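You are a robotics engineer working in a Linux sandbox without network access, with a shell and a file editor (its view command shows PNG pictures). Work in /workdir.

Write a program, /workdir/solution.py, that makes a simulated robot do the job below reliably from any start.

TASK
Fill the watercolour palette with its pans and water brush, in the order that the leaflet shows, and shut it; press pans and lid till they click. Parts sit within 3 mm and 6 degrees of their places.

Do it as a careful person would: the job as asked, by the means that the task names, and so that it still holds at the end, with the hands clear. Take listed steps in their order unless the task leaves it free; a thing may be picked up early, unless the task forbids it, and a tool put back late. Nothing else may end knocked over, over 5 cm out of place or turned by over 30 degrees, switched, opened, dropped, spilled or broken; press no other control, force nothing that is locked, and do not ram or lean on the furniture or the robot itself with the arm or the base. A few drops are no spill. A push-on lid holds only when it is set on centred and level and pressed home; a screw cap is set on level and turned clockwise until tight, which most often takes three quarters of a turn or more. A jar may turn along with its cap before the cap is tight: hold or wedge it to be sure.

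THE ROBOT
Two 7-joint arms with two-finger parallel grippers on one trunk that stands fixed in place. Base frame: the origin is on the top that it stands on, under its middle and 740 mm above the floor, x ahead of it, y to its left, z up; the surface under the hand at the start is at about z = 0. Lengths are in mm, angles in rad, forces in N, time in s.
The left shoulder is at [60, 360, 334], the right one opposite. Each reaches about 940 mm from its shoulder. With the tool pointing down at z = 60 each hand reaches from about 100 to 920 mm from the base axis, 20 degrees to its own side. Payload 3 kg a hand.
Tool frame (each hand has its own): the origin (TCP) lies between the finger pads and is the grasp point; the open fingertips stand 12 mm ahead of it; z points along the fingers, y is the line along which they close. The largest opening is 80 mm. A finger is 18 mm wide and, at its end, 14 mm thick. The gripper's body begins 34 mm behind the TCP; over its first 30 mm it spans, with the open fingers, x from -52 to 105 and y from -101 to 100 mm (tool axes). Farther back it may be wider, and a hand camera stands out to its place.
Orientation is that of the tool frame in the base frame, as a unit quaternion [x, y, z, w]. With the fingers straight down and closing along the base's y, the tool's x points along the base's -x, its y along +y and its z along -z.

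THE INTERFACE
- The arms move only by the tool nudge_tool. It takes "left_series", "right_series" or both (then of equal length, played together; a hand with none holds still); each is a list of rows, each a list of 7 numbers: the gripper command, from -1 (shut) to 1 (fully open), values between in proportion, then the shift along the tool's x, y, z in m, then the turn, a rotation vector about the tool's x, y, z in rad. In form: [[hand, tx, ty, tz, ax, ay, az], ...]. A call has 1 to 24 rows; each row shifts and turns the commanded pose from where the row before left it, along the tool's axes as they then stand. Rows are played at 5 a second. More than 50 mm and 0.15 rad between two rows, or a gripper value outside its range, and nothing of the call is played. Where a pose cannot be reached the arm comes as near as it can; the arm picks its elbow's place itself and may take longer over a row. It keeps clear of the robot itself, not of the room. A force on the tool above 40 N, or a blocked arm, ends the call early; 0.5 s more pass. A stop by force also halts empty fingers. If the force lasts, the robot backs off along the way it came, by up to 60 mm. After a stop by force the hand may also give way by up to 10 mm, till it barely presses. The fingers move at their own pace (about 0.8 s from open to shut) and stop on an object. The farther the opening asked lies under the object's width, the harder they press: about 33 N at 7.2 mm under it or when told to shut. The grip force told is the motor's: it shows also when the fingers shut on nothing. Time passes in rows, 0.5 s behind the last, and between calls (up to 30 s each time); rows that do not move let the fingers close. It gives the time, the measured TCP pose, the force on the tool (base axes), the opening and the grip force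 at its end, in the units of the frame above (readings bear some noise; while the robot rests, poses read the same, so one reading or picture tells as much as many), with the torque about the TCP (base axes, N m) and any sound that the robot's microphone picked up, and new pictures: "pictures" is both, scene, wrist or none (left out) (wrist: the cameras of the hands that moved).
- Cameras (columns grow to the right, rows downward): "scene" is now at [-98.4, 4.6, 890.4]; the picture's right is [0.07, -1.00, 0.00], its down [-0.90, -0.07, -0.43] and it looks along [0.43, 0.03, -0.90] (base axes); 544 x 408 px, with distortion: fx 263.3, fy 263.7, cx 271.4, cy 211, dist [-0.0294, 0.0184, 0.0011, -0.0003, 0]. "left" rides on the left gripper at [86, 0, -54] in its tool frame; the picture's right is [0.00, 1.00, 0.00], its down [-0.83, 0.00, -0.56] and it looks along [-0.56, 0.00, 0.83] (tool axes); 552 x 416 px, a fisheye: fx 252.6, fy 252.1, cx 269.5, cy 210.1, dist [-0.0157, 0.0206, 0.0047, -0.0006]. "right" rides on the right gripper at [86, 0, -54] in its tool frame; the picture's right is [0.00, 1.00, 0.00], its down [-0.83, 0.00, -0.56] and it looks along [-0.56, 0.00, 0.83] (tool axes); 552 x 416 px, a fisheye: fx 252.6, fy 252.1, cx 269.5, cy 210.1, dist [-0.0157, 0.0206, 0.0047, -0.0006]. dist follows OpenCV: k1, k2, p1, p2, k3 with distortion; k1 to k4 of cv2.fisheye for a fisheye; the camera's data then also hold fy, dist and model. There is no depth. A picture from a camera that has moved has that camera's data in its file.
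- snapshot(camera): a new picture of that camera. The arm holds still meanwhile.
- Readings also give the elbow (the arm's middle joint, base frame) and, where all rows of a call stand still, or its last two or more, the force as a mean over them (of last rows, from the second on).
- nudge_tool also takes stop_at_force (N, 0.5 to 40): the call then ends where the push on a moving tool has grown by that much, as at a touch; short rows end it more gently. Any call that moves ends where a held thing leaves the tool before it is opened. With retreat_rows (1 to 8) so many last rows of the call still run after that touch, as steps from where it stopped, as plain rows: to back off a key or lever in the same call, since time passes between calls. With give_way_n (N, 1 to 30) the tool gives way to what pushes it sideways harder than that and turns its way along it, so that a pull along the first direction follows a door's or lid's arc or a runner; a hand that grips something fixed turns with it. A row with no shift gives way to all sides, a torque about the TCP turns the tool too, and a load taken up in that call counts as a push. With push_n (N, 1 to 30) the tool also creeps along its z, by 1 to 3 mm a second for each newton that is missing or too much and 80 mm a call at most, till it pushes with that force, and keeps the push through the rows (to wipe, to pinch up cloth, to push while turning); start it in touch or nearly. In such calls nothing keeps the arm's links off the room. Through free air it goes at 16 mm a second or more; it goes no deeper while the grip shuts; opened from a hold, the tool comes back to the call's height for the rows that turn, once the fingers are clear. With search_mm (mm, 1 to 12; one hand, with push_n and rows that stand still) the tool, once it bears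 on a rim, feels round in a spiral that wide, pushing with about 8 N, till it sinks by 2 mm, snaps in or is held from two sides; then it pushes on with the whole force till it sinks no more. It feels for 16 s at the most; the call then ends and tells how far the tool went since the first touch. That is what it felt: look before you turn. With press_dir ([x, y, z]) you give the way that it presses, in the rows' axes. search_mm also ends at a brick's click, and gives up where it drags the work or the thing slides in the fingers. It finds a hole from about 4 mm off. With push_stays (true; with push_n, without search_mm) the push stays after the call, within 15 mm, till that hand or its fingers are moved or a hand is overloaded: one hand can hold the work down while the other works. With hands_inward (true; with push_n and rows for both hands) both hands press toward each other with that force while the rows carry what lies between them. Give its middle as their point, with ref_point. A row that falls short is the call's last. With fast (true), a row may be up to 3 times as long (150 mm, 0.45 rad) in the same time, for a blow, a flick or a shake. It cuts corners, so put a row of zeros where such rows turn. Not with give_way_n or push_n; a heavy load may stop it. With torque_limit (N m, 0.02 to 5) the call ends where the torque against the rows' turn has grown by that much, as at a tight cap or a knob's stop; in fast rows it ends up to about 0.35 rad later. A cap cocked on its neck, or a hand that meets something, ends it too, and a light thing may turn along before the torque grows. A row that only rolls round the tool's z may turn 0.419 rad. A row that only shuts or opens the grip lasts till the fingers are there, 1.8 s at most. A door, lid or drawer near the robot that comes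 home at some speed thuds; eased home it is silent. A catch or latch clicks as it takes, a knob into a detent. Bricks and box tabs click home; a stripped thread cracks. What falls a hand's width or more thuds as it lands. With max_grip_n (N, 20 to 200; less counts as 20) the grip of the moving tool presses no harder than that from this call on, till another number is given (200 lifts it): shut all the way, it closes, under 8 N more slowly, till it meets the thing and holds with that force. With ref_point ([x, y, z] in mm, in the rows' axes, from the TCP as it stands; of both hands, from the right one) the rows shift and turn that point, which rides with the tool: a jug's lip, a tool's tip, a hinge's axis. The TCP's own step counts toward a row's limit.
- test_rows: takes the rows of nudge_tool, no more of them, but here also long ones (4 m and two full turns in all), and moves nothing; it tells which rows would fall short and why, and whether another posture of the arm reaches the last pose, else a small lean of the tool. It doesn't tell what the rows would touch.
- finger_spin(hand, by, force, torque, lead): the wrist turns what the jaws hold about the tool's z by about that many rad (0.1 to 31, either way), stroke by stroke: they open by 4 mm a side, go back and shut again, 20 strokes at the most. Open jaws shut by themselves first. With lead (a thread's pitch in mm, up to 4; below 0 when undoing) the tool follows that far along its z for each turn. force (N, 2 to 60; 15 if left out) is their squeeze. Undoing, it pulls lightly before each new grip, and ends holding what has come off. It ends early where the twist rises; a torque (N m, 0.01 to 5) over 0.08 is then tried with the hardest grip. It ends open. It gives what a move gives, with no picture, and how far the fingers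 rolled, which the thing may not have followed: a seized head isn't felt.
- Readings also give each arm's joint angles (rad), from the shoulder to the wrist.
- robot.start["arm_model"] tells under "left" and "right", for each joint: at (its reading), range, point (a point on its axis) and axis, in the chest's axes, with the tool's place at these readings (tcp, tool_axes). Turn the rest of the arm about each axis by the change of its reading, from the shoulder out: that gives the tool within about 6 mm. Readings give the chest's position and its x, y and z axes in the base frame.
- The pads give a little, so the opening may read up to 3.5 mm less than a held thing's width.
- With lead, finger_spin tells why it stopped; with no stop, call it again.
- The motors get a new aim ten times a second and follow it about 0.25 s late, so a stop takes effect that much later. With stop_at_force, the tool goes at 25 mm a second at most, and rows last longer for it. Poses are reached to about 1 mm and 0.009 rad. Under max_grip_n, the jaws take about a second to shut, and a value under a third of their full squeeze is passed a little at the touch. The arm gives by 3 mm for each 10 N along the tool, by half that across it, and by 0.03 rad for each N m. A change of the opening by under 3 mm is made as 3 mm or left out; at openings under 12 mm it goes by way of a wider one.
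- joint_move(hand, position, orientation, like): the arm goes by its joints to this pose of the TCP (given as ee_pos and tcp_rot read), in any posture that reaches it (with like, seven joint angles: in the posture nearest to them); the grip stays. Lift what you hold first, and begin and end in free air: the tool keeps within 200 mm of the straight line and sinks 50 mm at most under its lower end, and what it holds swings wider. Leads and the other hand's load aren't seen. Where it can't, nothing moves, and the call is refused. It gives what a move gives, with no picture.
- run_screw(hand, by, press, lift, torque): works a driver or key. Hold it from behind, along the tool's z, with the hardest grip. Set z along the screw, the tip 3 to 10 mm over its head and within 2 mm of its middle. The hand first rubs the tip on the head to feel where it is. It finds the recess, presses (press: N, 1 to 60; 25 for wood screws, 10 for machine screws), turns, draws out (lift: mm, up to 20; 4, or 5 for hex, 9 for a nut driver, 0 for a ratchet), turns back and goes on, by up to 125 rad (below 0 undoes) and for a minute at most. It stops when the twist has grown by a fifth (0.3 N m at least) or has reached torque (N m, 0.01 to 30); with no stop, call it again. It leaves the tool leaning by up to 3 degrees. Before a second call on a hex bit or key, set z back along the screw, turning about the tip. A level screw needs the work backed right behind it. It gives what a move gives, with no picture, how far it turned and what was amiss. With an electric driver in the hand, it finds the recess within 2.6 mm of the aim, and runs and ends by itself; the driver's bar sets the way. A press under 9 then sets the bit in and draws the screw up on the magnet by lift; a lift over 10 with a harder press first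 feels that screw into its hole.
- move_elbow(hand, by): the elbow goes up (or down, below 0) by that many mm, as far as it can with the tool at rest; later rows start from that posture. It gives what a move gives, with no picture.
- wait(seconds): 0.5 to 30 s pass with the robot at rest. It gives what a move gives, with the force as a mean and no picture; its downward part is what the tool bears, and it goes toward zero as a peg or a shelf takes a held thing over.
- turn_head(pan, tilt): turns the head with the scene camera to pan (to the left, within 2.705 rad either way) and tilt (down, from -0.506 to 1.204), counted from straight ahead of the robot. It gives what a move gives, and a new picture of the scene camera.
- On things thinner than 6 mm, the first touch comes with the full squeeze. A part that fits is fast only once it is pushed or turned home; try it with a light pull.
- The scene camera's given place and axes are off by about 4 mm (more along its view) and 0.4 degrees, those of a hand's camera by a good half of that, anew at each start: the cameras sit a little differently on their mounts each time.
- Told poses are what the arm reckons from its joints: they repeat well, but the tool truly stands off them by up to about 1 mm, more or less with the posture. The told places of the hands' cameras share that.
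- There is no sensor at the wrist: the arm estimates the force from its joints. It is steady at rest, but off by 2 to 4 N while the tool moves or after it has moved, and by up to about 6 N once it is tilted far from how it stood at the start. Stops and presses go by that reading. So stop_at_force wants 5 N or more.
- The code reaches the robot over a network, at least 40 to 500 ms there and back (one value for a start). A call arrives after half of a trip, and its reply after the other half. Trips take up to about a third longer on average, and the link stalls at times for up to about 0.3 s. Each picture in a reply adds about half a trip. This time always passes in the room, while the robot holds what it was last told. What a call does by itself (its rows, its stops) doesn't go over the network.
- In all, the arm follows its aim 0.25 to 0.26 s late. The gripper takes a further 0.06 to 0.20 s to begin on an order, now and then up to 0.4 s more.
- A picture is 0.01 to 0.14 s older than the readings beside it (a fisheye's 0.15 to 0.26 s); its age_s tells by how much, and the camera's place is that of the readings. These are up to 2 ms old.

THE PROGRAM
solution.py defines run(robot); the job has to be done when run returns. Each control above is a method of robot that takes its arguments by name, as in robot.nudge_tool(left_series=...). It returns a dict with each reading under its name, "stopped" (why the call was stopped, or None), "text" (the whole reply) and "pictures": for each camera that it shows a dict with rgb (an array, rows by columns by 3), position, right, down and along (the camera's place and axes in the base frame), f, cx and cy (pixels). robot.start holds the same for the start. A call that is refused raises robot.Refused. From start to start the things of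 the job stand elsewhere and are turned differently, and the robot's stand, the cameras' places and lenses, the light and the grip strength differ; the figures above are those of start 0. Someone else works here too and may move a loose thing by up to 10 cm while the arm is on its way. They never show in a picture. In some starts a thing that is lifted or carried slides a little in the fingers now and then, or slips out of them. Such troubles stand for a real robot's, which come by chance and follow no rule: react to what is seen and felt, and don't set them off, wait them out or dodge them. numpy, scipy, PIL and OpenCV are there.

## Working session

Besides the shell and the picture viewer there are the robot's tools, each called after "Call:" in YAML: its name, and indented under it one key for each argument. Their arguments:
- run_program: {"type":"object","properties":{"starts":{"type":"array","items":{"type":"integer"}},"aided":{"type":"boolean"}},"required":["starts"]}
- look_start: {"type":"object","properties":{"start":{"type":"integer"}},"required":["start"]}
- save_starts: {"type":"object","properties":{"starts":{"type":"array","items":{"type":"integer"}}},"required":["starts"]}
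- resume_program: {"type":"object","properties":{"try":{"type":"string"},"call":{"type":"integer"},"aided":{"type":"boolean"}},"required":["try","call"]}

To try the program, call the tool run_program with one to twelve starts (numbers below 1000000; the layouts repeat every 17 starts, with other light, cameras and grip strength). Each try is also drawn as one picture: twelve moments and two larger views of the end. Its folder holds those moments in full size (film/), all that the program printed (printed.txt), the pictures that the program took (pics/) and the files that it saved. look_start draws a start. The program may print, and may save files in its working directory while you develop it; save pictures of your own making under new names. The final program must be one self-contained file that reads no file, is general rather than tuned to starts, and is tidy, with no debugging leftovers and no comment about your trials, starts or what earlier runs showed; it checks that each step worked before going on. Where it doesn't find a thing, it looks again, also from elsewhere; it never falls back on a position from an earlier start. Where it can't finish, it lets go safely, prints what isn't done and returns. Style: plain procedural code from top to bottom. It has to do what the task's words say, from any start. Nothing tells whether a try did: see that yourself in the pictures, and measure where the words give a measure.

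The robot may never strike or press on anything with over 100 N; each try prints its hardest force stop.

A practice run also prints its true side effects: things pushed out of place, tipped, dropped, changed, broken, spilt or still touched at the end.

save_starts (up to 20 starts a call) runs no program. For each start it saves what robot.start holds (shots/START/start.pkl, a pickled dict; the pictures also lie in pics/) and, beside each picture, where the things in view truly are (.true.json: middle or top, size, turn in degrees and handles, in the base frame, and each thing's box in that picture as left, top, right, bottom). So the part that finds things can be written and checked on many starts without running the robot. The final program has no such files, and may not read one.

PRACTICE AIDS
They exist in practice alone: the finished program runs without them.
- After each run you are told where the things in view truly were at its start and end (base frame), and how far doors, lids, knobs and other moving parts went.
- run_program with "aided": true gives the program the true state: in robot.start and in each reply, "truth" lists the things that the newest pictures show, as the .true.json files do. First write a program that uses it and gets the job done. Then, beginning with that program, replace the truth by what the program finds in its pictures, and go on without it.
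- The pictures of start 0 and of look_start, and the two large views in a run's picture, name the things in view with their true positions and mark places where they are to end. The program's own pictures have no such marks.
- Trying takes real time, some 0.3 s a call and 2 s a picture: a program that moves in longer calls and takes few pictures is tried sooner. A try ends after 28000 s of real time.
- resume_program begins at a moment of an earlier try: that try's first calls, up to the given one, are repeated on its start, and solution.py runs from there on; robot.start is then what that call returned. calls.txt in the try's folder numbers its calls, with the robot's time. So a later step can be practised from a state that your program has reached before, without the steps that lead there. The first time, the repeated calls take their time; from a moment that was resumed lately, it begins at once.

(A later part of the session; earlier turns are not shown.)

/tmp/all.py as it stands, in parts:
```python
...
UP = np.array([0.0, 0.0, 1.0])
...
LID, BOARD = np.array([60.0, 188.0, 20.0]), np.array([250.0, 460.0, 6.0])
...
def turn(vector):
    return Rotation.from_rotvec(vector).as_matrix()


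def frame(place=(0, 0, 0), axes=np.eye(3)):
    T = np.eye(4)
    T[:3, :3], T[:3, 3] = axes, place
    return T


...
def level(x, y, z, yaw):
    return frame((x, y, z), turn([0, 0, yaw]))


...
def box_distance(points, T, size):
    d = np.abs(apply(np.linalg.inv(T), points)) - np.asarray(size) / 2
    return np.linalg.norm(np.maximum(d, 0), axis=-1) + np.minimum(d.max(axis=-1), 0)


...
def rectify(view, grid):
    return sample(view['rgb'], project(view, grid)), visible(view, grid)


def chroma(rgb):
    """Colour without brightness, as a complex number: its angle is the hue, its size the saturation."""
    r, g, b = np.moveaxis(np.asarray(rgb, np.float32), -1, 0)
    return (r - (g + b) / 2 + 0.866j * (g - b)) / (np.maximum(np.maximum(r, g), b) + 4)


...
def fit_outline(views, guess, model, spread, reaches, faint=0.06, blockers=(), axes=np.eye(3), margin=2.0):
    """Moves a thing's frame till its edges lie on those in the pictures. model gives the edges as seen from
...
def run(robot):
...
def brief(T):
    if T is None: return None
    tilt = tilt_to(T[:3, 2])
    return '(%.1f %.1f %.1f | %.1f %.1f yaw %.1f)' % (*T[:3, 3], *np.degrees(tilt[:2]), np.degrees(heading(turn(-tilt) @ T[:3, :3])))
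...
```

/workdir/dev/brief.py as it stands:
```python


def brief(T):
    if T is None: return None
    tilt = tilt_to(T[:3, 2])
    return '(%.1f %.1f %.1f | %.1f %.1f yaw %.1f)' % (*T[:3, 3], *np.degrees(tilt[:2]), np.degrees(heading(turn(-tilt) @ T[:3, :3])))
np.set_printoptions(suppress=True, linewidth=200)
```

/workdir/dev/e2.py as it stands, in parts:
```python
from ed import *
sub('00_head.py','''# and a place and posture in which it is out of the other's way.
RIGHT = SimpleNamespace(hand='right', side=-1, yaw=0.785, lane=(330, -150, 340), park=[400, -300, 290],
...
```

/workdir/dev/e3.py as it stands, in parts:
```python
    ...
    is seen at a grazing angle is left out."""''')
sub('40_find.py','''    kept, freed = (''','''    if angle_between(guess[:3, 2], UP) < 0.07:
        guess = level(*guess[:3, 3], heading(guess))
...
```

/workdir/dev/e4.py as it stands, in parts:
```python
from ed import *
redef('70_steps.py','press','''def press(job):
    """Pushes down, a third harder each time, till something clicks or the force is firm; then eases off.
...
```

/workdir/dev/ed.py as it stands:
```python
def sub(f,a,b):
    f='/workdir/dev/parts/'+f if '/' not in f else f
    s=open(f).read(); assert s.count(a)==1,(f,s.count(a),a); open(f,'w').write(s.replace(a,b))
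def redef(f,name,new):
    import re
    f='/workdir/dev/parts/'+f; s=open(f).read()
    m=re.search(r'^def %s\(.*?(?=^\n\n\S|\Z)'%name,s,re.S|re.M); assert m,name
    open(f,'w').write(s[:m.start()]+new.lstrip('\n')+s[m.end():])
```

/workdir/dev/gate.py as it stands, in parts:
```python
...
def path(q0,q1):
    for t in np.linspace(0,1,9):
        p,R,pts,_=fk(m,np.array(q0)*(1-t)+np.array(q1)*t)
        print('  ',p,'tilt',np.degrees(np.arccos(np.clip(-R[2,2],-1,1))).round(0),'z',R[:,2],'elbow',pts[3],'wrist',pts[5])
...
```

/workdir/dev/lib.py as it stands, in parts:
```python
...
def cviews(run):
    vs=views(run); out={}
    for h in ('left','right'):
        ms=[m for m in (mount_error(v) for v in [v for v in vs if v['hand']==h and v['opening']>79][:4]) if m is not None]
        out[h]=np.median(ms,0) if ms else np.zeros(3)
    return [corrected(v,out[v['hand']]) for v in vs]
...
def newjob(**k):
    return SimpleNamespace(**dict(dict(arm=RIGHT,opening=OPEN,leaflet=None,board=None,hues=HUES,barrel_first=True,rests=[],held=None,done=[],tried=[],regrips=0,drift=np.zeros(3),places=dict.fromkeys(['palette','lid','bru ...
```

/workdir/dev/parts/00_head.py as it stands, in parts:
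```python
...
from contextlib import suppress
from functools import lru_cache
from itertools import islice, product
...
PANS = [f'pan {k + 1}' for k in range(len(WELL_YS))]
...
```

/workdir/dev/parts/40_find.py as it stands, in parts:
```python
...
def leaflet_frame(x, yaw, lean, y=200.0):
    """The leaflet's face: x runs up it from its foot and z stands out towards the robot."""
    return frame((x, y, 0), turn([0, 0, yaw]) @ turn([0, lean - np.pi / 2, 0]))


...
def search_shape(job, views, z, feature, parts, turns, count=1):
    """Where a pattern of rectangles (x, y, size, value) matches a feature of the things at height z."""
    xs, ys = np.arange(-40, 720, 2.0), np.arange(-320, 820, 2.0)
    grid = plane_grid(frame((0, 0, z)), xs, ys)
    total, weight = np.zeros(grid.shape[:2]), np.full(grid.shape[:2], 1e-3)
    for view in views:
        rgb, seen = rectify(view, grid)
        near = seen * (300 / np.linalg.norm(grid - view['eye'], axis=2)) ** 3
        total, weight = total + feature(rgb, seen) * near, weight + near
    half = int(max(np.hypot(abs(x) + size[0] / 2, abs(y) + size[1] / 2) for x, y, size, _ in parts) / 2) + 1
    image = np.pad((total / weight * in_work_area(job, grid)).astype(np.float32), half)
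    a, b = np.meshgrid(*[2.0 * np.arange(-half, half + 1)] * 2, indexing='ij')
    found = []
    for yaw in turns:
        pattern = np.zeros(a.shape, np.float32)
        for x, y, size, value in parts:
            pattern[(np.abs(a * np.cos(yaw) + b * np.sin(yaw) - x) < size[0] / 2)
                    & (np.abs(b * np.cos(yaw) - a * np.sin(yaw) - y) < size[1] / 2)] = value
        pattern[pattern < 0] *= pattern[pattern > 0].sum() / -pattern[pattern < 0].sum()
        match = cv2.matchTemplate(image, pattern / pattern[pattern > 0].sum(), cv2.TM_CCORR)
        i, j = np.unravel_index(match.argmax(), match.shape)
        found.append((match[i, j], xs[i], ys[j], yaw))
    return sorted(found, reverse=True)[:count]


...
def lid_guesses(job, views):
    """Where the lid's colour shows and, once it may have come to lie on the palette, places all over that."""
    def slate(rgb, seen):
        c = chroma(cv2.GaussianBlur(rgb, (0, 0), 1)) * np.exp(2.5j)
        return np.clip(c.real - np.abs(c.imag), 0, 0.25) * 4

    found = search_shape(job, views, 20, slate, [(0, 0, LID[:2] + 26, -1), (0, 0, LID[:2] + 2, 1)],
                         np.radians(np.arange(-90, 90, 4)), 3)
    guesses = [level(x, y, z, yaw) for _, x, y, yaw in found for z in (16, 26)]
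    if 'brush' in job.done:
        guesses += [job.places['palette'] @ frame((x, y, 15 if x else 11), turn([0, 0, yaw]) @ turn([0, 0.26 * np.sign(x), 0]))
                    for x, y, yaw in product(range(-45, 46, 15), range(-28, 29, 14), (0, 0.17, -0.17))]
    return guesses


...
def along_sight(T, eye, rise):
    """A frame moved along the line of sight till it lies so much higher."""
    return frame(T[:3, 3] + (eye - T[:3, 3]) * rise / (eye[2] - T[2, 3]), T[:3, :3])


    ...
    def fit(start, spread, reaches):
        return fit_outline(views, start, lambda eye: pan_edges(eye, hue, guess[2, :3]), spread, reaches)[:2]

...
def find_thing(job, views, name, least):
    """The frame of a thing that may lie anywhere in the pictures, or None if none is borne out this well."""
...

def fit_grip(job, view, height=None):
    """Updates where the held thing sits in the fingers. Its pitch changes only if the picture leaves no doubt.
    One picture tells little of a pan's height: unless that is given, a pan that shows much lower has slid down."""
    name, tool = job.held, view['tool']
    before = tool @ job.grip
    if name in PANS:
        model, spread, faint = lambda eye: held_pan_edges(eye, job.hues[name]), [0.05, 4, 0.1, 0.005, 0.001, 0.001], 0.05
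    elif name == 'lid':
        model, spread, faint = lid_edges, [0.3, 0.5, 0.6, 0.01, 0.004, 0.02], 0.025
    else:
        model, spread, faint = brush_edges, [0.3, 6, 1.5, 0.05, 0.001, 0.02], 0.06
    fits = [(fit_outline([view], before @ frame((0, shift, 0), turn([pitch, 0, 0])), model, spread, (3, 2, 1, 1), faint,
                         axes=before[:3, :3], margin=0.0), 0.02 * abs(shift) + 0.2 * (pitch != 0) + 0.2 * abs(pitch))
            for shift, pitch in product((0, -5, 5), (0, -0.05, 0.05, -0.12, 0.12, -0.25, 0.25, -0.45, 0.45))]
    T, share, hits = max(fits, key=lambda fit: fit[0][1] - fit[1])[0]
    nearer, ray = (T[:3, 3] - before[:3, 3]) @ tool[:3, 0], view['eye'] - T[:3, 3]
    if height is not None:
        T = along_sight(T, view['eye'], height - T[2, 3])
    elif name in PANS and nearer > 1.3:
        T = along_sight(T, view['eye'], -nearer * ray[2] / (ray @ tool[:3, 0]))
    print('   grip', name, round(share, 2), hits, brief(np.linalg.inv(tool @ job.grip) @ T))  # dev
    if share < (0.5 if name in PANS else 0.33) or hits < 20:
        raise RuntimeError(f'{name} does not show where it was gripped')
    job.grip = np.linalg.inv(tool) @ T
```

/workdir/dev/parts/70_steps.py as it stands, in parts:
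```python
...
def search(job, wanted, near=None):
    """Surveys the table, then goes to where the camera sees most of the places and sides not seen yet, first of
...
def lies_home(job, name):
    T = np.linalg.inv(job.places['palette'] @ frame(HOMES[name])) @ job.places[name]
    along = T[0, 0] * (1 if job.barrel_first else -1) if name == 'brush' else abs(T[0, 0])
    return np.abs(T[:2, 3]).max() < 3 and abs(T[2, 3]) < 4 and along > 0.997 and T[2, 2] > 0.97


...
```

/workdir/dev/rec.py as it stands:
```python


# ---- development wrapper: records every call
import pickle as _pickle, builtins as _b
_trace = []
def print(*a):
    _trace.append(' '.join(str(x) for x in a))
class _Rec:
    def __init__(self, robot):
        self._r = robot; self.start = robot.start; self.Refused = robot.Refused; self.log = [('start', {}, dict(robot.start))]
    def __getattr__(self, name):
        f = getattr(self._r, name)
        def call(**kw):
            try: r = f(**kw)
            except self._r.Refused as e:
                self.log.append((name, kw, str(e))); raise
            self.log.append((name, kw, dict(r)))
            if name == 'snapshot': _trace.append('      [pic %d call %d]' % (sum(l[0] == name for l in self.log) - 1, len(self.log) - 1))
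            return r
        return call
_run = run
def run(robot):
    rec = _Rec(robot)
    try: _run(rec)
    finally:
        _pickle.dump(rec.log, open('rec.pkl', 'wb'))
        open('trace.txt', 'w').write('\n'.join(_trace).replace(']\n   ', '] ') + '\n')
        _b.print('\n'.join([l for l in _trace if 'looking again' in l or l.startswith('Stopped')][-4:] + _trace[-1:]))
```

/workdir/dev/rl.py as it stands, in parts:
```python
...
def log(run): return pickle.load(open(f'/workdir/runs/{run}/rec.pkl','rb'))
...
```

View /tmp/o.png

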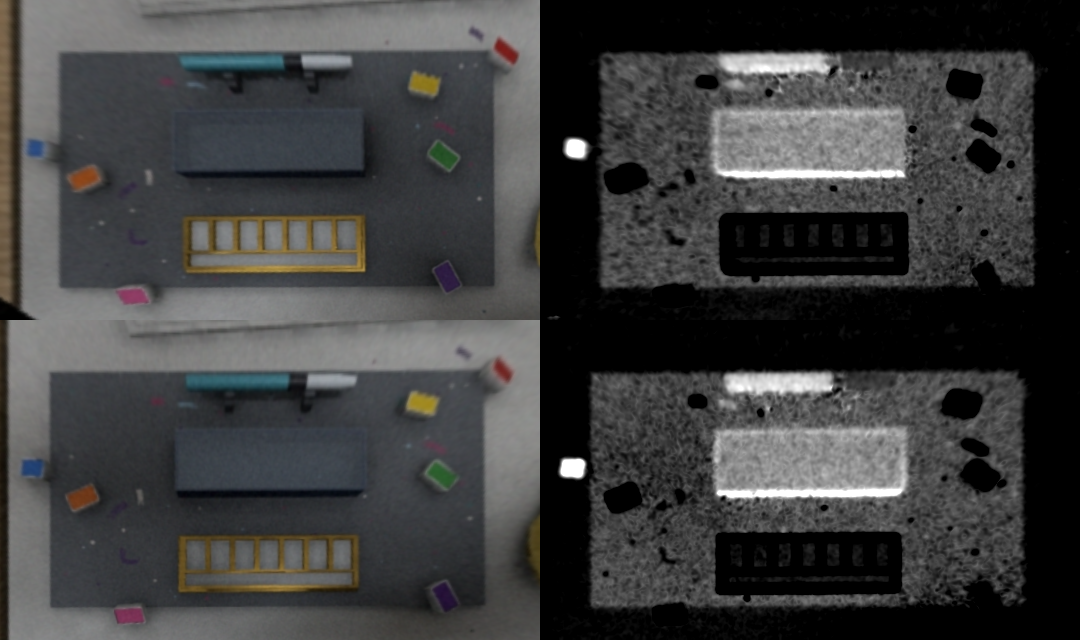

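```bash
cd /workdir/dev && python - <<'E'
from ed import *
sub('40_find.py','''    """Where a pattern of rectangles (x, y, size, value) matches a feature of the things at height z."""''',
'''    """Where a pattern of rectangles (x, y, size, value) matches a feature of the things at height z, as far as
    they have more of it than the board."""''')
sub('40_find.py','''        rgb, seen = rectify(view, grid)
        near = seen * (300 / np.linalg.norm(grid - view['eye'], axis=2)) ** 3
        total, weight = total + feature(rgb, seen) * near, weight + near
''','''        rgb, seen = rectify(view, grid)
        value, near = 1.0 * feature(rgb, seen), seen * (300 / np.linalg.norm(grid - view['eye'], axis=2)) ** 3
        ground = [] if job.board is None else value[seen & (box_distance(grid, job.board, BOARD + 99 * UP) < 0)]
        total, weight = total + np.maximum(value - (np.median(ground) if len(ground) else 0), 0) * near, weight + near
''')
E
cat > t33.py <<'E'
from lib import *
import glob,os,sys
from multiprocessing import Pool
def slate(rgb, seen):
    c = chroma(cv2.GaussianBlur(rgb, (0, 0), 1)) * np.exp(2.5j)
    return np.clip(c.real - np.abs(c.imag), 0, 0.25) * 4
def one(run):
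    vs=cviews(run); L=log(run); t=[t for t in L[0][2]['truth'] if 'board' in t['name']][0]['centre']
    job=newjob(board=level(t[0],t[1],3,0),leaflet=leaflet_frame(t[0]+185,0,0.39)); job.places['palette']=level(t[0]-80,t[1],11,0)
    sv=[i for i,v in enumerate(vs[:5]) if abs(v['tool'][2,3]-220)<5 and v['hand']=='right' and abs(v['tool'][0,3]-300)<5]
    out=run[4:]
    for ids in [sv]+[[i] for i in sv]:
        V=[vs[i] for i in ids]
        f=search_shape(job,V,20,slate,[(0, 0, LID[:2] + 26, -1), (0, 0, LID[:2] + 2, 1)],np.radians(np.arange(-90, 90, 4)), 45)
        bad=max([m for m,x,y,a in f if np.hypot(x-t[0]-20,y-t[1])>60]+[0])
        T=find_thing(job,V,'lid',0.4)
        out+=' | %.2f (%.0f %.0f) bad %.2f %s'%(f[0][0],f[0][1]-t[0]-20,f[0][2]-t[1],bad,None if T is None else np.round(T[:3,3]-[t[0]+20,t[1],16]).astype(int))
    return out
if __name__=='__main__':
    runs=[os.path.basename(d) for d in sorted(glob.glob('/workdir/runs/02[67]_*'))]
    with Pool(4) as p:
        for o in p.imap(one,runs): print(o)
E
nproc; time python t33.py
```

```text
2
start0 | 0.20 (-8 2) bad 0.13 [-2  0 -1] | 0.18 (-8 0) bad 0.10 [-3 -1 -1] | 0.22 (-6 0) bad 0.13 [-1  0 -2] | 0.22 (-6 6) bad 0.14 [ 1 -3 -4]
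start10 | 0.18 (-6 -4) bad 0.09 [0 0 0] | 0.18 (-10 -16) bad 0.10 [ 1  5 -1] | 0.17 (-4 -6) bad 0.09 [ 1  3 -2] | 0.22 (-4 2) bad 0.10 [ 1  0 -1]
start11 | 0.18 (-4 -4) bad 0.10 [ 0 -1 -1] | 0.18 (-10 -20) bad 0.11 [ 2  2 -3] | 0.18 (-4 -6) bad 0.10 [ 2  1 -4] | 0.20 (-4 0) bad 0.11 [-1 -1  0]
start13 | 0.28 (-2 0) bad 0.12 [-2 -2 -1] | 0.28 (-2 0) bad 0.12 [-2 -1 -3] | 0.29 (-2 -2) bad 0.13 [-3 -2 -1] | 0.27 (-2 2) bad 0.13 [-2 -1  1]
start14 | 0.21 (-2 -2) bad 0.11 [-2 -1 -1] | 0.22 (-4 -18) bad 0.15 [-1  3 -3] | 0.20 (-4 -4) bad 0.12 [ 1  3 -5] | 0.24 (-2 0) bad 0.11 [-2 -1 -2]
start2 | 0.21 (-6 0) bad 0.14 [-1  0 -1] | 0.20 (-6 -2) bad 0.15 [ 0  2 -4] | 0.21 (-6 2) bad 0.14 [-1  0 -1] | 0.21 (-4 0) bad 0.14 [-1  0  0]
start5 | 0.21 (-6 0) bad 0.10 [-3  0 -1] | 0.20 (-8 -18) bad 0.11 [-4  0  0] | 0.20 (-6 -4) bad 0.10 [-1  3 -4] | 0.24 (-6 2) bad 0.11 [-2  0 -2]
start6 | 0.19 (-8 0) bad 0.12 [-2  1 -2] | 0.18 (-6 -4) bad 0.11 [ 1  3 -5] | 0.21 (-8 2) bad 0.12 [-1  0 -2] | 0.20 (-8 2) bad 0.13 [-1  0 -5]
start7 | 0.24 (-4 0) bad 0.12 [-2  0 -1] | 0.23 (-4 -12) bad 0.11 [-1  3 -3] | 0.26 (-4 2) bad 0.13 [ 1 -2 -7] | 0.24 (-6 0) bad 0.13 [-1  0 -2]
start8 | 0.23 (0 2) bad 0.12 [ 0  0 -1] | 0.23 (0 0) bad 0.12 [ 0  0 -1] | 0.23 (0 0) bad 0.11 [0 0 0] | 0.24 (0 4) bad 0.12 [ 1 -2 -1]
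start103 | 0.22 (-4 -2) bad 0.12 [-1  0 -1] | 0.21 (-4 -6) bad 0.10 [ 2  4 -6] | 0.22 (-4 2) bad 0.11 [ 1  0 -4] | 0.23 (-4 -2) bad 0.13 [ 0  0 -3]
start104 | 0.19 (-6 0) bad 0.14 [-1 -1 -1] | 0.19 (-6 -4) bad 0.14 [ 1  2 -7] | 0.20 (-6 0) bad 0.13 [-2 -1 -1] | 0.20 (-6 0) bad 0.14 [-1 -2 -2]
start105 | 0.22 (-6 0) bad 0.12 [ 0 -1 -1] | 0.19 (-6 -2) bad 0.10 [ 1  1 -4] | 0.23 (-6 0) bad 0.12 [ 0 -1 -2] | 0.23 (-6 2) bad 0.13 [ 2 -2 -4]
start106 | 0.20 (-6 -2) bad 0.12 [ 1 -1 -1] | 0.18 (-6 -6) bad 0.10 [ 1  0 -4] | 0.21 (-4 0) bad 0.11 [ 1 -1 -2] | 0.19 (-4 0) bad 0.13 [ 2 -2 -3]
start107 | 0.17 (-8 -2) bad 0.10 [-3  1  0] | 0.18 (-14 -18) bad 0.11 [-2  5 -2] | 0.18 (-8 -4) bad 0.10 [-3  1  0] | 0.20 (-6 2) bad 0.11 [-1  1 -1]
start108 | 0.22 (-6 0) bad 0.12 [-2  0 -2] | 0.22 (-6 -2) bad 0.12 [ 0  3 -6] | 0.23 (-8 2) bad 0.12 [-3  0 -2] | 0.23 (-6 0) bad 0.13 [-2  0 -4]
start109 | 0.18 (-8 0) bad 0.11 [-1  0 -2] | 0.18 (-8 -12) bad 0.11 [-1  4 -3] | 0.18 (-8 2) bad 0.11 [ 0  0 -4] | 0.20 (-8 0) bad 0.12 [ 0  1 -4]
start111 | 0.22 (-6 -2) bad 0.12 [-1 -2 -1] | 0.20 (-4 -6) bad 0.10 [ 1  1 -5] | 0.24 (-4 0) bad 0.12 [ 0 -2 -2] | 0.23 (-4 -4) bad 0.12 [ 1 -2 -2]
start112 | 0.19 (-4 -4) bad 0.10 [ 0 -1  0] | 0.20 (-4 -20) bad 0.11 [ 2  2 -2] | 0.21 (-4 -6) bad 0.10 [ 2  2 -4] | 0.22 (-6 0) bad 0.11 [ 0 -2 -2]
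start114 | 0.22 (-6 0) bad 0.11 [-1 -1  0] | 0.20 (-4 -2) bad 0.10 [ 2  2 -5] | 0.23 (-6 0) bad 0.11 [-1 -1  0] | 0.22 (-6 0) bad 0.12 [-1 -1  0]
start117 | 0.21 (-2 -2) bad 0.11 [ 0 -1 -1] | 0.21 (-2 -2) bad 0.11 [ 2  2 -5] | 0.22 (-4 0) bad 0.11 [ 0 -1 -2] | 0.21 (-2 -2) bad 0.12 [ 2 -2 -4]
start118 | 0.21 (-4 -2) bad 0.11 [ 1 -1 -1] | 0.19 (-4 -12) bad 0.11 [ 2  4 -6] | 0.22 (-4 0) bad 0.11 [ 2 -1 -3] | 0.23 (-4 -2) bad 0.12 [ 1 -1 -1]
real	0m46.261s
user	1m23.824s
sys	0m7.144s
```

```bash
cd /workdir/dev && python - <<'E'
from ed import *
sub('40_find.py',"guesses = [level(x, y, z, yaw) for _, x, y, yaw in found for z in (16, 26)]","guesses = [level(x, y, z, yaw) for match, x, y, yaw in found for z in (16, 26) if match > 0.08]")
sub('70_steps.py',"abs(T[2, 3]) < 4 and","abs(T[2, 3]) < 5.5 and")
redef('40_find.py','fit_grip','''
def fit_grip(job, view, height=None):
    """Updates where the held thing sits in the fingers. Its pitch changes only if the picture leaves no doubt.
    One picture tells little of a pan's height: unless that is given, a pan that shows much lower has slid down."""
    name, tool, pinch = job.held, view['tool'], np.linalg.inv(job.grip)[:3, 3] * [0, 1, 0]
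    before = tool @ job.grip
    if name in PANS:
        model, spread, faint = partial(held_pan_edges, hue=job.hues[name]), [0.05, 4, 0.1, 0.005, 0.001, 0.001], 0.05
    elif name == 'lid':
        model, spread, faint = lid_edges, [0.3, 0.5, 0.6, 0.01, 0.004, 0.02], 0.025
    else:
        model, spread, faint = brush_edges, [0.3, 6, BZ, 0.05, 0.001, 0.02], 0.06
    fits = []
    for shift, pitch in product((0, -5, 5), (0, -0.05, 0.05, -0.12, 0.12, -0.25, 0.25, -0.45, 0.45)):
        guess = before @ frame(pinch, turn([pitch, 0, 0])) @ frame((0, shift, 0))
        T, share, hits = fit_outline([view], guess, lambda eye: model(eye + pinch) - np.r_[pinch, np.zeros(9)], spread,
                                     (3, 2, 1, 1), faint, axes=before[:3, :3], margin=0.0)
        fits.append((share - 0.02 * abs(shift) - 0.2 * (pitch != 0) - 0.2 * abs(pitch), T @ frame(-pinch), share, hits))
    _, T, share, hits = max(fits, key=lambda fit: fit[0])
    nearer, ray = (T[:3, 3] - before[:3, 3]) @ tool[:3, 0], view['eye'] - T[:3, 3]
    if height is not None:
        T = along_sight(T, view['eye'], height - T[2, 3])
    elif name in PANS and nearer > 1.3:
        T = along_sight(T, view['eye'], -nearer * ray[2] / (ray @ tool[:3, 0]))
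    print('   grip', name, round(share, 2), hits, brief(np.linalg.inv(tool @ job.grip) @ T))  # dev
    if share < (0.5 if name in PANS else 0.33) or hits < 20:
        raise RuntimeError(f'{name} does not show where it was gripped')
    job.grip = np.linalg.inv(tool) @ T
''')
sub('00_head.py',"from functools import lru_cache","from functools import lru_cache, partial")
E
cat > t34.py <<'E'
import lib
from lib import *
import glob,os,sys,re,builtins
from multiprocessing import Pool
def one(run):
    t=open(f'/workdir/runs/{run}/trace.txt').read()
    m=re.search(r'held brush [\d.]+ True \(([^|]*)\| (\S+) (\S+) yaw (\S+)\)(.*?)(?:sits|plan|down|DONE)',t,re.S)
    if not m: return run
    p=np.array(m.group(1).split(),float); a,b,c=np.radians([float(m.group(k)) for k in (2,3,4)])
    G=frame(p,turn([a,b,0])@turn([0,0,c]))
    ids=[int(i) for i in re.findall(r'\[pic (\d+) call \d+\]\s+grip brush',m.group(5))]
    vs=cviews(run); out='%-13s sh %5.1f '%(run,p[1])
    lib.print=lambda *a:None
    for bz in (1.5,0.6,0.25):
        lib.BZ=bz
        job=newjob(held='brush',grip=np.linalg.inv(G)); e=[]
        for i in ids:
            v=vs[i]; tr=[t for t in v['truth'] if 'brush' in t['name']][0]
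            if not e: e0=(v['tool']@job.grip)[:3,3]-tr['centre']
            try: fit_grip(job,v)
            except RuntimeError: pass
            T=v['tool']@job.grip; e.append(T[:3,3]-tr['centre'])
        out+=(' first y %4.1f z %4.1f |'%(e0[1],e0[2]) if bz==1.5 else '')+' y %4.1f z %4.1f p %4.1f|'%(e[-1][1],e[-1][2],np.degrees(T[2,1]))
    return out+' tilt %s'%tr['tilt']
if __name__=='__main__':
    runs=[os.path.basename(d) for d in sorted(glob.glob('/workdir/runs/02[167]_*'))]
    with Pool(2) as p:
        for o in p.imap(one,runs): print(o)
E
time python t34.py
```

```text
021_start1    sh  -0.0  first y -0.6 z  1.4 | y -0.6 z -0.8 p  0.1| y -0.6 z -0.5 p  0.9| y -0.7 z  0.5 p  2.6| tilt 93
021_start10   sh -58.1  first y -0.5 z  0.2 | y  3.7 z -0.7 p -0.2| y  3.2 z -2.8 p -4.3| y  3.7 z -2.9 p -4.3| tilt 88
021_start11   sh   8.1  first y -1.2 z -0.7 | y -1.4 z -0.1 p  0.2| y -1.4 z -0.1 p  0.2| y -1.5 z -0.9 p -1.5| tilt 89
021_start14   sh  17.8  first y -1.8 z  0.2 | y -2.1 z  0.4 p  2.6| y -2.0 z  1.2 p  4.0| y -1.7 z -0.4 p  1.7| tilt 93
021_start17   sh   0.6  first y  0.3 z  0.2 | y  0.1 z  0.1 p -0.2| y  0.1 z  0.1 p -0.2| y  0.1 z  0.1 p -0.2| tilt 89
021_start2    sh  -0.4  first y -0.7 z  1.3 | y  0.3 z  0.9 p -0.5| y  0.3 z  0.9 p -0.5| y  0.3 z  0.9 p -0.5| tilt 89
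021_start3    sh  -0.2  first y -0.3 z  0.6 | y  0.4 z  0.9 p -0.3| y  0.4 z  0.9 p -0.3| y  0.4 z  1.0 p -0.3| tilt 89
021_start4    sh   0.1  first y -1.3 z -0.3 | y -1.2 z -0.3 p  0.3| y -1.2 z -0.1 p  0.6| y -1.3 z  0.8 p  2.4| tilt 92
021_start6    sh  -0.5  first y -0.4 z  0.7 | y -0.3 z -0.8 p -0.7| y -0.2 z -0.3 p  0.6| y -0.3 z  0.2 p  1.8| tilt 92
021_start7    sh -20.6  first y -0.8 z -0.2 | y -1.6 z -0.6 p -0.3| y -1.4 z -0.9 p -0.2| y -1.5 z -0.9 p -0.2| tilt 92
026_start0    sh   0.3  first y -0.4 z -0.0 | y -0.1 z  0.5 p  0.3| y -0.1 z  0.5 p  0.3| y -0.0 z  0.3 p  0.1| tilt 91
026_start10   sh   7.4  first y  0.1 z  0.2 | y -0.5 z  1.0 p  0.2| y -0.5 z  0.9 p  0.2| y -0.5 z  0.9 p  0.2| tilt 89
026_start11   sh   8.0  first y -0.7 z -0.0 | y -1.4 z  0.1 p -0.1| y -1.4 z  0.1 p -0.1| y -1.4 z  0.1 p -0.1| tilt 89
026_start13   sh   0.1  first y -1.6 z -0.1 | y -0.1 z  0.1 p  0.4| y -0.1 z  0.1 p  0.5| y -0.1 z  0.5 p  1.0| tilt 91
026_start14   sh -57.9  first y  0.1 z -1.0 | y  5.1 z -0.8 p -0.2| y  4.3 z -0.5 p -0.3| y  0.9 z -0.3 p -2.0| tilt 88
026_start2    sh  -0.6  first y -0.7 z  1.1 | y -0.2 z -0.5 p -2.0| y -0.2 z -0.3 p -1.6| y -0.2 z  0.2 p -0.8| tilt 89
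026_start5    sh  19.0  first y  0.6 z -0.1 | y -1.7 z  0.1 p  2.1| y -1.7 z  0.1 p  2.2| y -1.7 z  0.1 p  2.2| tilt 94
026_start6    sh   0.3  first y  0.1 z -0.3 | y -0.0 z -1.3 p  0.3| y -0.1 z -1.0 p  0.9| y -0.1 z -0.1 p  2.7| tilt 93
026_start7    sh -20.3  first y -0.6 z  0.2 | y -1.5 z -0.3 p  1.0| y -1.4 z -0.4 p  1.2| y -1.4 z -0.4 p  1.2| tilt 93
026_start8    sh   0.0  first y -0.7 z  0.0 | y -0.3 z  0.4 p  0.0| y -0.3 z  0.3 p  0.0| y -0.3 z  0.4 p  0.1| tilt 91
027_start103  sh  -0.3  first y -1.5 z  1.1 | y -0.6 z  0.5 p -0.1| y -0.6 z  0.6 p -0.0| y -0.6 z  0.8 p  0.2| tilt 91
027_start104  sh  -0.5  first y -1.0 z  0.8 | y -0.2 z -0.3 p  0.3| y -0.3 z -0.2 p  0.5| y -0.3 z  0.4 p  1.5| tilt 92
027_start105  sh  -0.1  first y -0.2 z  0.2 | y  0.3 z  0.9 p -0.2| y  0.3 z  0.9 p -0.2| y  0.3 z  0.9 p -0.2| tilt 89
027_start106  sh  -0.4  first y  0.3 z -0.7 | y  0.5 z -0.6 p  0.7| y  0.5 z -0.6 p  0.8| y  0.5 z -0.4 p  1.1| tilt 92
027_start107  sh  18.0  first y  1.0 z  0.8 | y -2.9 z  1.9 p  0.7| y -2.8 z  1.9 p  0.7| y  0.6 z  0.3 p  0.2| tilt 90
027_start108  sh   0.3  first y  0.4 z  0.2 | y  0.2 z  0.5 p -0.2| y  0.2 z  0.6 p  0.0| y  0.2 z  1.0 p  0.5| tilt 91
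027_start109  sh -20.7  first y  0.4 z -0.2 | y -1.0 z -3.1 p  0.0| y -1.0 z -3.1 p -0.0| y -1.1 z -3.0 p  0.0| tilt 95
027_start111  sh  -0.1  first y -0.3 z  0.5 | y -0.7 z  1.0 p  0.7| y -0.7 z  0.9 p  0.7| y -0.7 z  0.9 p  0.6| tilt 91
027_start112
027_start114  sh  -0.5  first y -0.3 z  1.4 | y -0.8 z  0.7 p  0.0| y -0.8 z  0.7 p  0.1| y -0.8 z  0.9 p  0.4| tilt 90
027_start117  sh   0.1  first y -0.5 z  0.0 | y -0.3 z  0.6 p -0.1| y -0.3 z  0.6 p -0.1| y -0.3 z  0.6 p -0.1| tilt 89
027_start118  sh -10.5  first y -1.3 z  0.4 | y -1.9 z -0.6 p  0.2| y -1.9 z -0.6 p  0.1| y -2.0 z -0.2 p  0.2| tilt 94
real	0m39.185s
user	1m13.137s
sys	0m2.757s
```

```bash
cd /workdir/dev && python - <<'E'
from ed import *
sub('40_find.py',"[0.3, 6, BZ, 0.05, 0.001, 0.02]","[0.3, *BZ, 0.05, 0.001, 0.02]")
E
sed -i 's/for bz in (1.5,0.6,0.25)/for bz in ((0.1,0.25),(0.1,1),(0.3,0.25))/; s/if bz==1.5/if bz==(0.1,0.25)/; s/(?:sits|plan|down|DONE)/(?:sits|plan|down|DONE|looking)/' t34.py; time python t34.py
```

```text
021_start1    sh  -0.0  first y -0.6 z  1.4 | y -0.6 z  0.5 p  2.7| y -0.6 z -0.7 p  0.3| y -0.7 z  0.5 p  2.7| tilt 93
021_start10   sh -58.1  first y -0.5 z  0.2 | y  4.4 z -3.0 p -4.3| y -0.6 z -0.5 p -2.1| y  4.4 z -3.2 p -4.5| tilt 88
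021_start11   sh   8.1  first y -1.2 z -0.7 | y -1.4 z -0.9 p -1.5| y -1.4 z -0.1 p  0.2| y -1.5 z -0.9 p -1.5| tilt 89
021_start14   sh  17.8  first y -1.8 z  0.2 | y -1.2 z -0.6 p  1.8| y -1.2 z -0.1 p  2.6| y -1.5 z -0.6 p  1.7| tilt 93
021_start17   sh   0.6  first y  0.3 z  0.2 | y  0.1 z  0.1 p -0.2| y  0.1 z  0.1 p -0.2| y  0.1 z  0.1 p -0.2| tilt 89
021_start2    sh  -0.4  first y -0.7 z  1.3 | y  0.0 z  1.1 p -0.6| y  0.0 z  1.1 p -0.6| y  0.3 z  0.9 p -0.5| tilt 89
021_start3    sh  -0.2  first y -0.3 z  0.6 | y  0.3 z  1.0 p -0.3| y  0.4 z  0.9 p -0.3| y  0.4 z  1.0 p -0.3| tilt 89
021_start4    sh   0.1  first y -1.3 z -0.3 | y -1.2 z  0.7 p  2.5| y -1.1 z -0.3 p  0.5| y -1.3 z  0.7 p  2.2| tilt 92
021_start6    sh  -0.5  first y -0.4 z  0.7 | y -0.4 z  0.2 p  1.4| y -0.4 z -1.0 p -1.4| y -0.2 z  0.2 p  1.8| tilt 92
021_start7    sh -20.6  first y -0.8 z -0.2 | y -0.9 z -0.4 p  1.2| y -0.9 z -0.5 p  1.2| y -1.1 z -0.6 p  0.7| tilt 92
026_start0    sh   0.3  first y -0.4 z -0.0 | y -0.1 z  0.3 p  0.0| y -0.1 z  0.5 p  0.3| y -0.0 z  0.3 p  0.1| tilt 91
026_start10   sh   7.4  first y  0.1 z  0.2 | y -0.5 z  0.9 p  0.2| y -0.5 z  0.9 p  0.3| y -0.5 z  0.9 p  0.2| tilt 89
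026_start11   sh   8.0  first y -0.7 z -0.0 | y -1.4 z  0.1 p -0.1| y -1.4 z  0.1 p -0.1| y -1.4 z  0.1 p -0.1| tilt 89
026_start13   sh   0.1  first y -1.6 z -0.1 | y -0.3 z  0.5 p  0.9| y -0.2 z  0.2 p  0.4| y -0.1 z  0.5 p  1.0| tilt 91
026_start14   sh -57.9  first y  0.1 z -1.0 | y  0.6 z -0.3 p -2.3| y  0.6 z -0.3 p -2.2| y  0.7 z -0.3 p -2.2| tilt 88
026_start2    sh  -0.6  first y -0.7 z  1.1 | y -0.4 z  0.7 p -0.3| y -0.5 z -0.2 p -1.9| y -0.2 z  0.2 p -0.9| tilt 89
026_start5    sh  19.0  first y  0.6 z -0.1 | y -0.0 z -0.3 p  2.9| y -0.0 z -0.7 p  2.0| y -0.4 z -0.2 p  2.7| tilt 94
026_start6    sh   0.3  first y  0.1 z -0.3 | y -0.2 z -0.1 p  2.4| y -0.1 z -1.3 p  0.0| y -0.1 z -0.1 p  2.7| tilt 93
026_start7    sh -20.3  first y -0.6 z  0.2 | y -1.0 z -0.3 p  2.0| y -1.0 z -0.2 p  2.2| y -1.3 z -0.5 p  1.4| tilt 93
026_start8    sh   0.0  first y -0.7 z  0.0 | y -0.5 z  0.5 p -0.0| y -0.5 z  0.4 p -0.1| y -0.3 z  0.4 p  0.2| tilt 91
027_start103  sh  -0.3  first y -1.5 z  1.1 | y -1.3 z  0.9 p -0.5| y -1.3 z  1.0 p -0.4| y -0.6 z  0.8 p  0.3| tilt 91
027_start104  sh  -0.5  first y -1.0 z  0.8 | y -0.4 z  0.5 p  1.6| y -0.3 z -0.3 p  0.3| y -0.3 z  0.4 p  1.6| tilt 92
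027_start105  sh  -0.1  first y -0.2 z  0.2 | y  0.3 z  1.0 p -0.2| y  0.2 z  1.0 p -0.2| y  0.3 z  0.9 p -0.2| tilt 89
027_start106  sh  -0.4  first y  0.3 z -0.7 | y  0.6 z -0.5 p  1.0| y  0.6 z -0.7 p  0.6| y  0.5 z -0.4 p  1.0| tilt 92
027_start107  sh  18.0  first y  1.0 z  0.8 | y  0.3 z  0.4 p -0.1| y  0.4 z  0.9 p  1.1| y -0.2 z  0.5 p -0.3| tilt 90
027_start108  sh   0.3  first y  0.4 z  0.2 | y  0.0 z  1.0 p  0.2| y  0.0 z  0.7 p -0.3| y  0.2 z  1.0 p  0.6| tilt 91
027_start109  sh -20.7  first y  0.4 z -0.2 | y -0.0 z -2.1 p  2.5| y  0.0 z -2.2 p  2.5| y -0.7 z -2.7 p  0.9| tilt 95
027_start111  sh  -0.1  first y -0.3 z  0.5 | y -0.7 z  0.9 p  0.7| y -0.7 z  0.9 p  0.7| y -0.7 z  0.9 p  0.6| tilt 91
027_start112  sh -57.7  first y -0.8 z -1.0 | y  3.9 z -3.5 p -4.7| y  3.8 z -4.1 p -4.6| y -0.5 z -1.0 p -2.2| tilt 89
027_start114  sh  -0.5  first y -0.3 z  1.4 | y -0.9 z  1.0 p  0.3| y -0.9 z  0.8 p -0.0| y -0.8 z  0.9 p  0.4| tilt 90
027_start117  sh   0.1  first y -0.5 z  0.0 | y -0.3 z  0.6 p -0.1| y -0.3 z  0.6 p -0.1| y -0.3 z  0.6 p -0.1| tilt 89
027_start118  sh -10.5  first y -1.3 z  0.4 | y -1.6 z -0.0 p  1.5| y -1.6 z -0.3 p  1.2| y -1.9 z -0.2 p  0.6| tilt 94
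real	0m38.639s
user	1m12.753s
sys	0m2.270s
```

```bash
cd /workdir/dev; ls; wc -l parts/*; cat build.sh bx.sh
```

```text
base.py
brief.py
build.sh
bx.sh
calls.py
collect.py
dims.py
dims2.py
e1.py
e2.py
e3.py
e4.py
ed.py
exp_lid.py
gate.py
geo.py
kin.py
lib.py
parts
parts_v014
parts_v021
parts_v025
rec.py
rl.py
sm.py
t1.py
t10.py
t11.py
t12.py
t13.py
t14.py
t15.py
t16.py
t17.py
t18.py
t19.py
t2.py
t20.py
t21.py
t22.py
t23.py
t24.py
t25.py
t26.py
t27.py
t28.py
t29.py
t3.py
t30.py
t31.py
t32.py
t33.py
t34.py
t4.py
t5.py
t6.py
t7.py
t8.py
t9.py
tr.sh
view.py
   48 parts/00_head.py
   64 parts/10_geo.py
  164 parts/20_cam.py
  101 parts/30_models.py
  363 parts/40_find.py
  214 parts/50_move.py
  162 parts/60_plan.py
  389 parts/70_steps.py
 1505 total
#!/bin/bash
cd /workdir/dev
if [ "$1" = final ]; then cat parts/*.py | grep -v '# dev$' > ../solution.py; else cat parts/*.py brief.py rec.py > ../solution.py; fi
python -m py_compile ../solution.py; wc -l ../solution.py
#!/bin/bash
# usage: bx.sh expfile "extra python line"
cd /workdir/dev; (cat parts/*.py brief.py; echo "$2"; cat $1 rec.py) > ../solution.py; python -m py_compile ../solution.py
```

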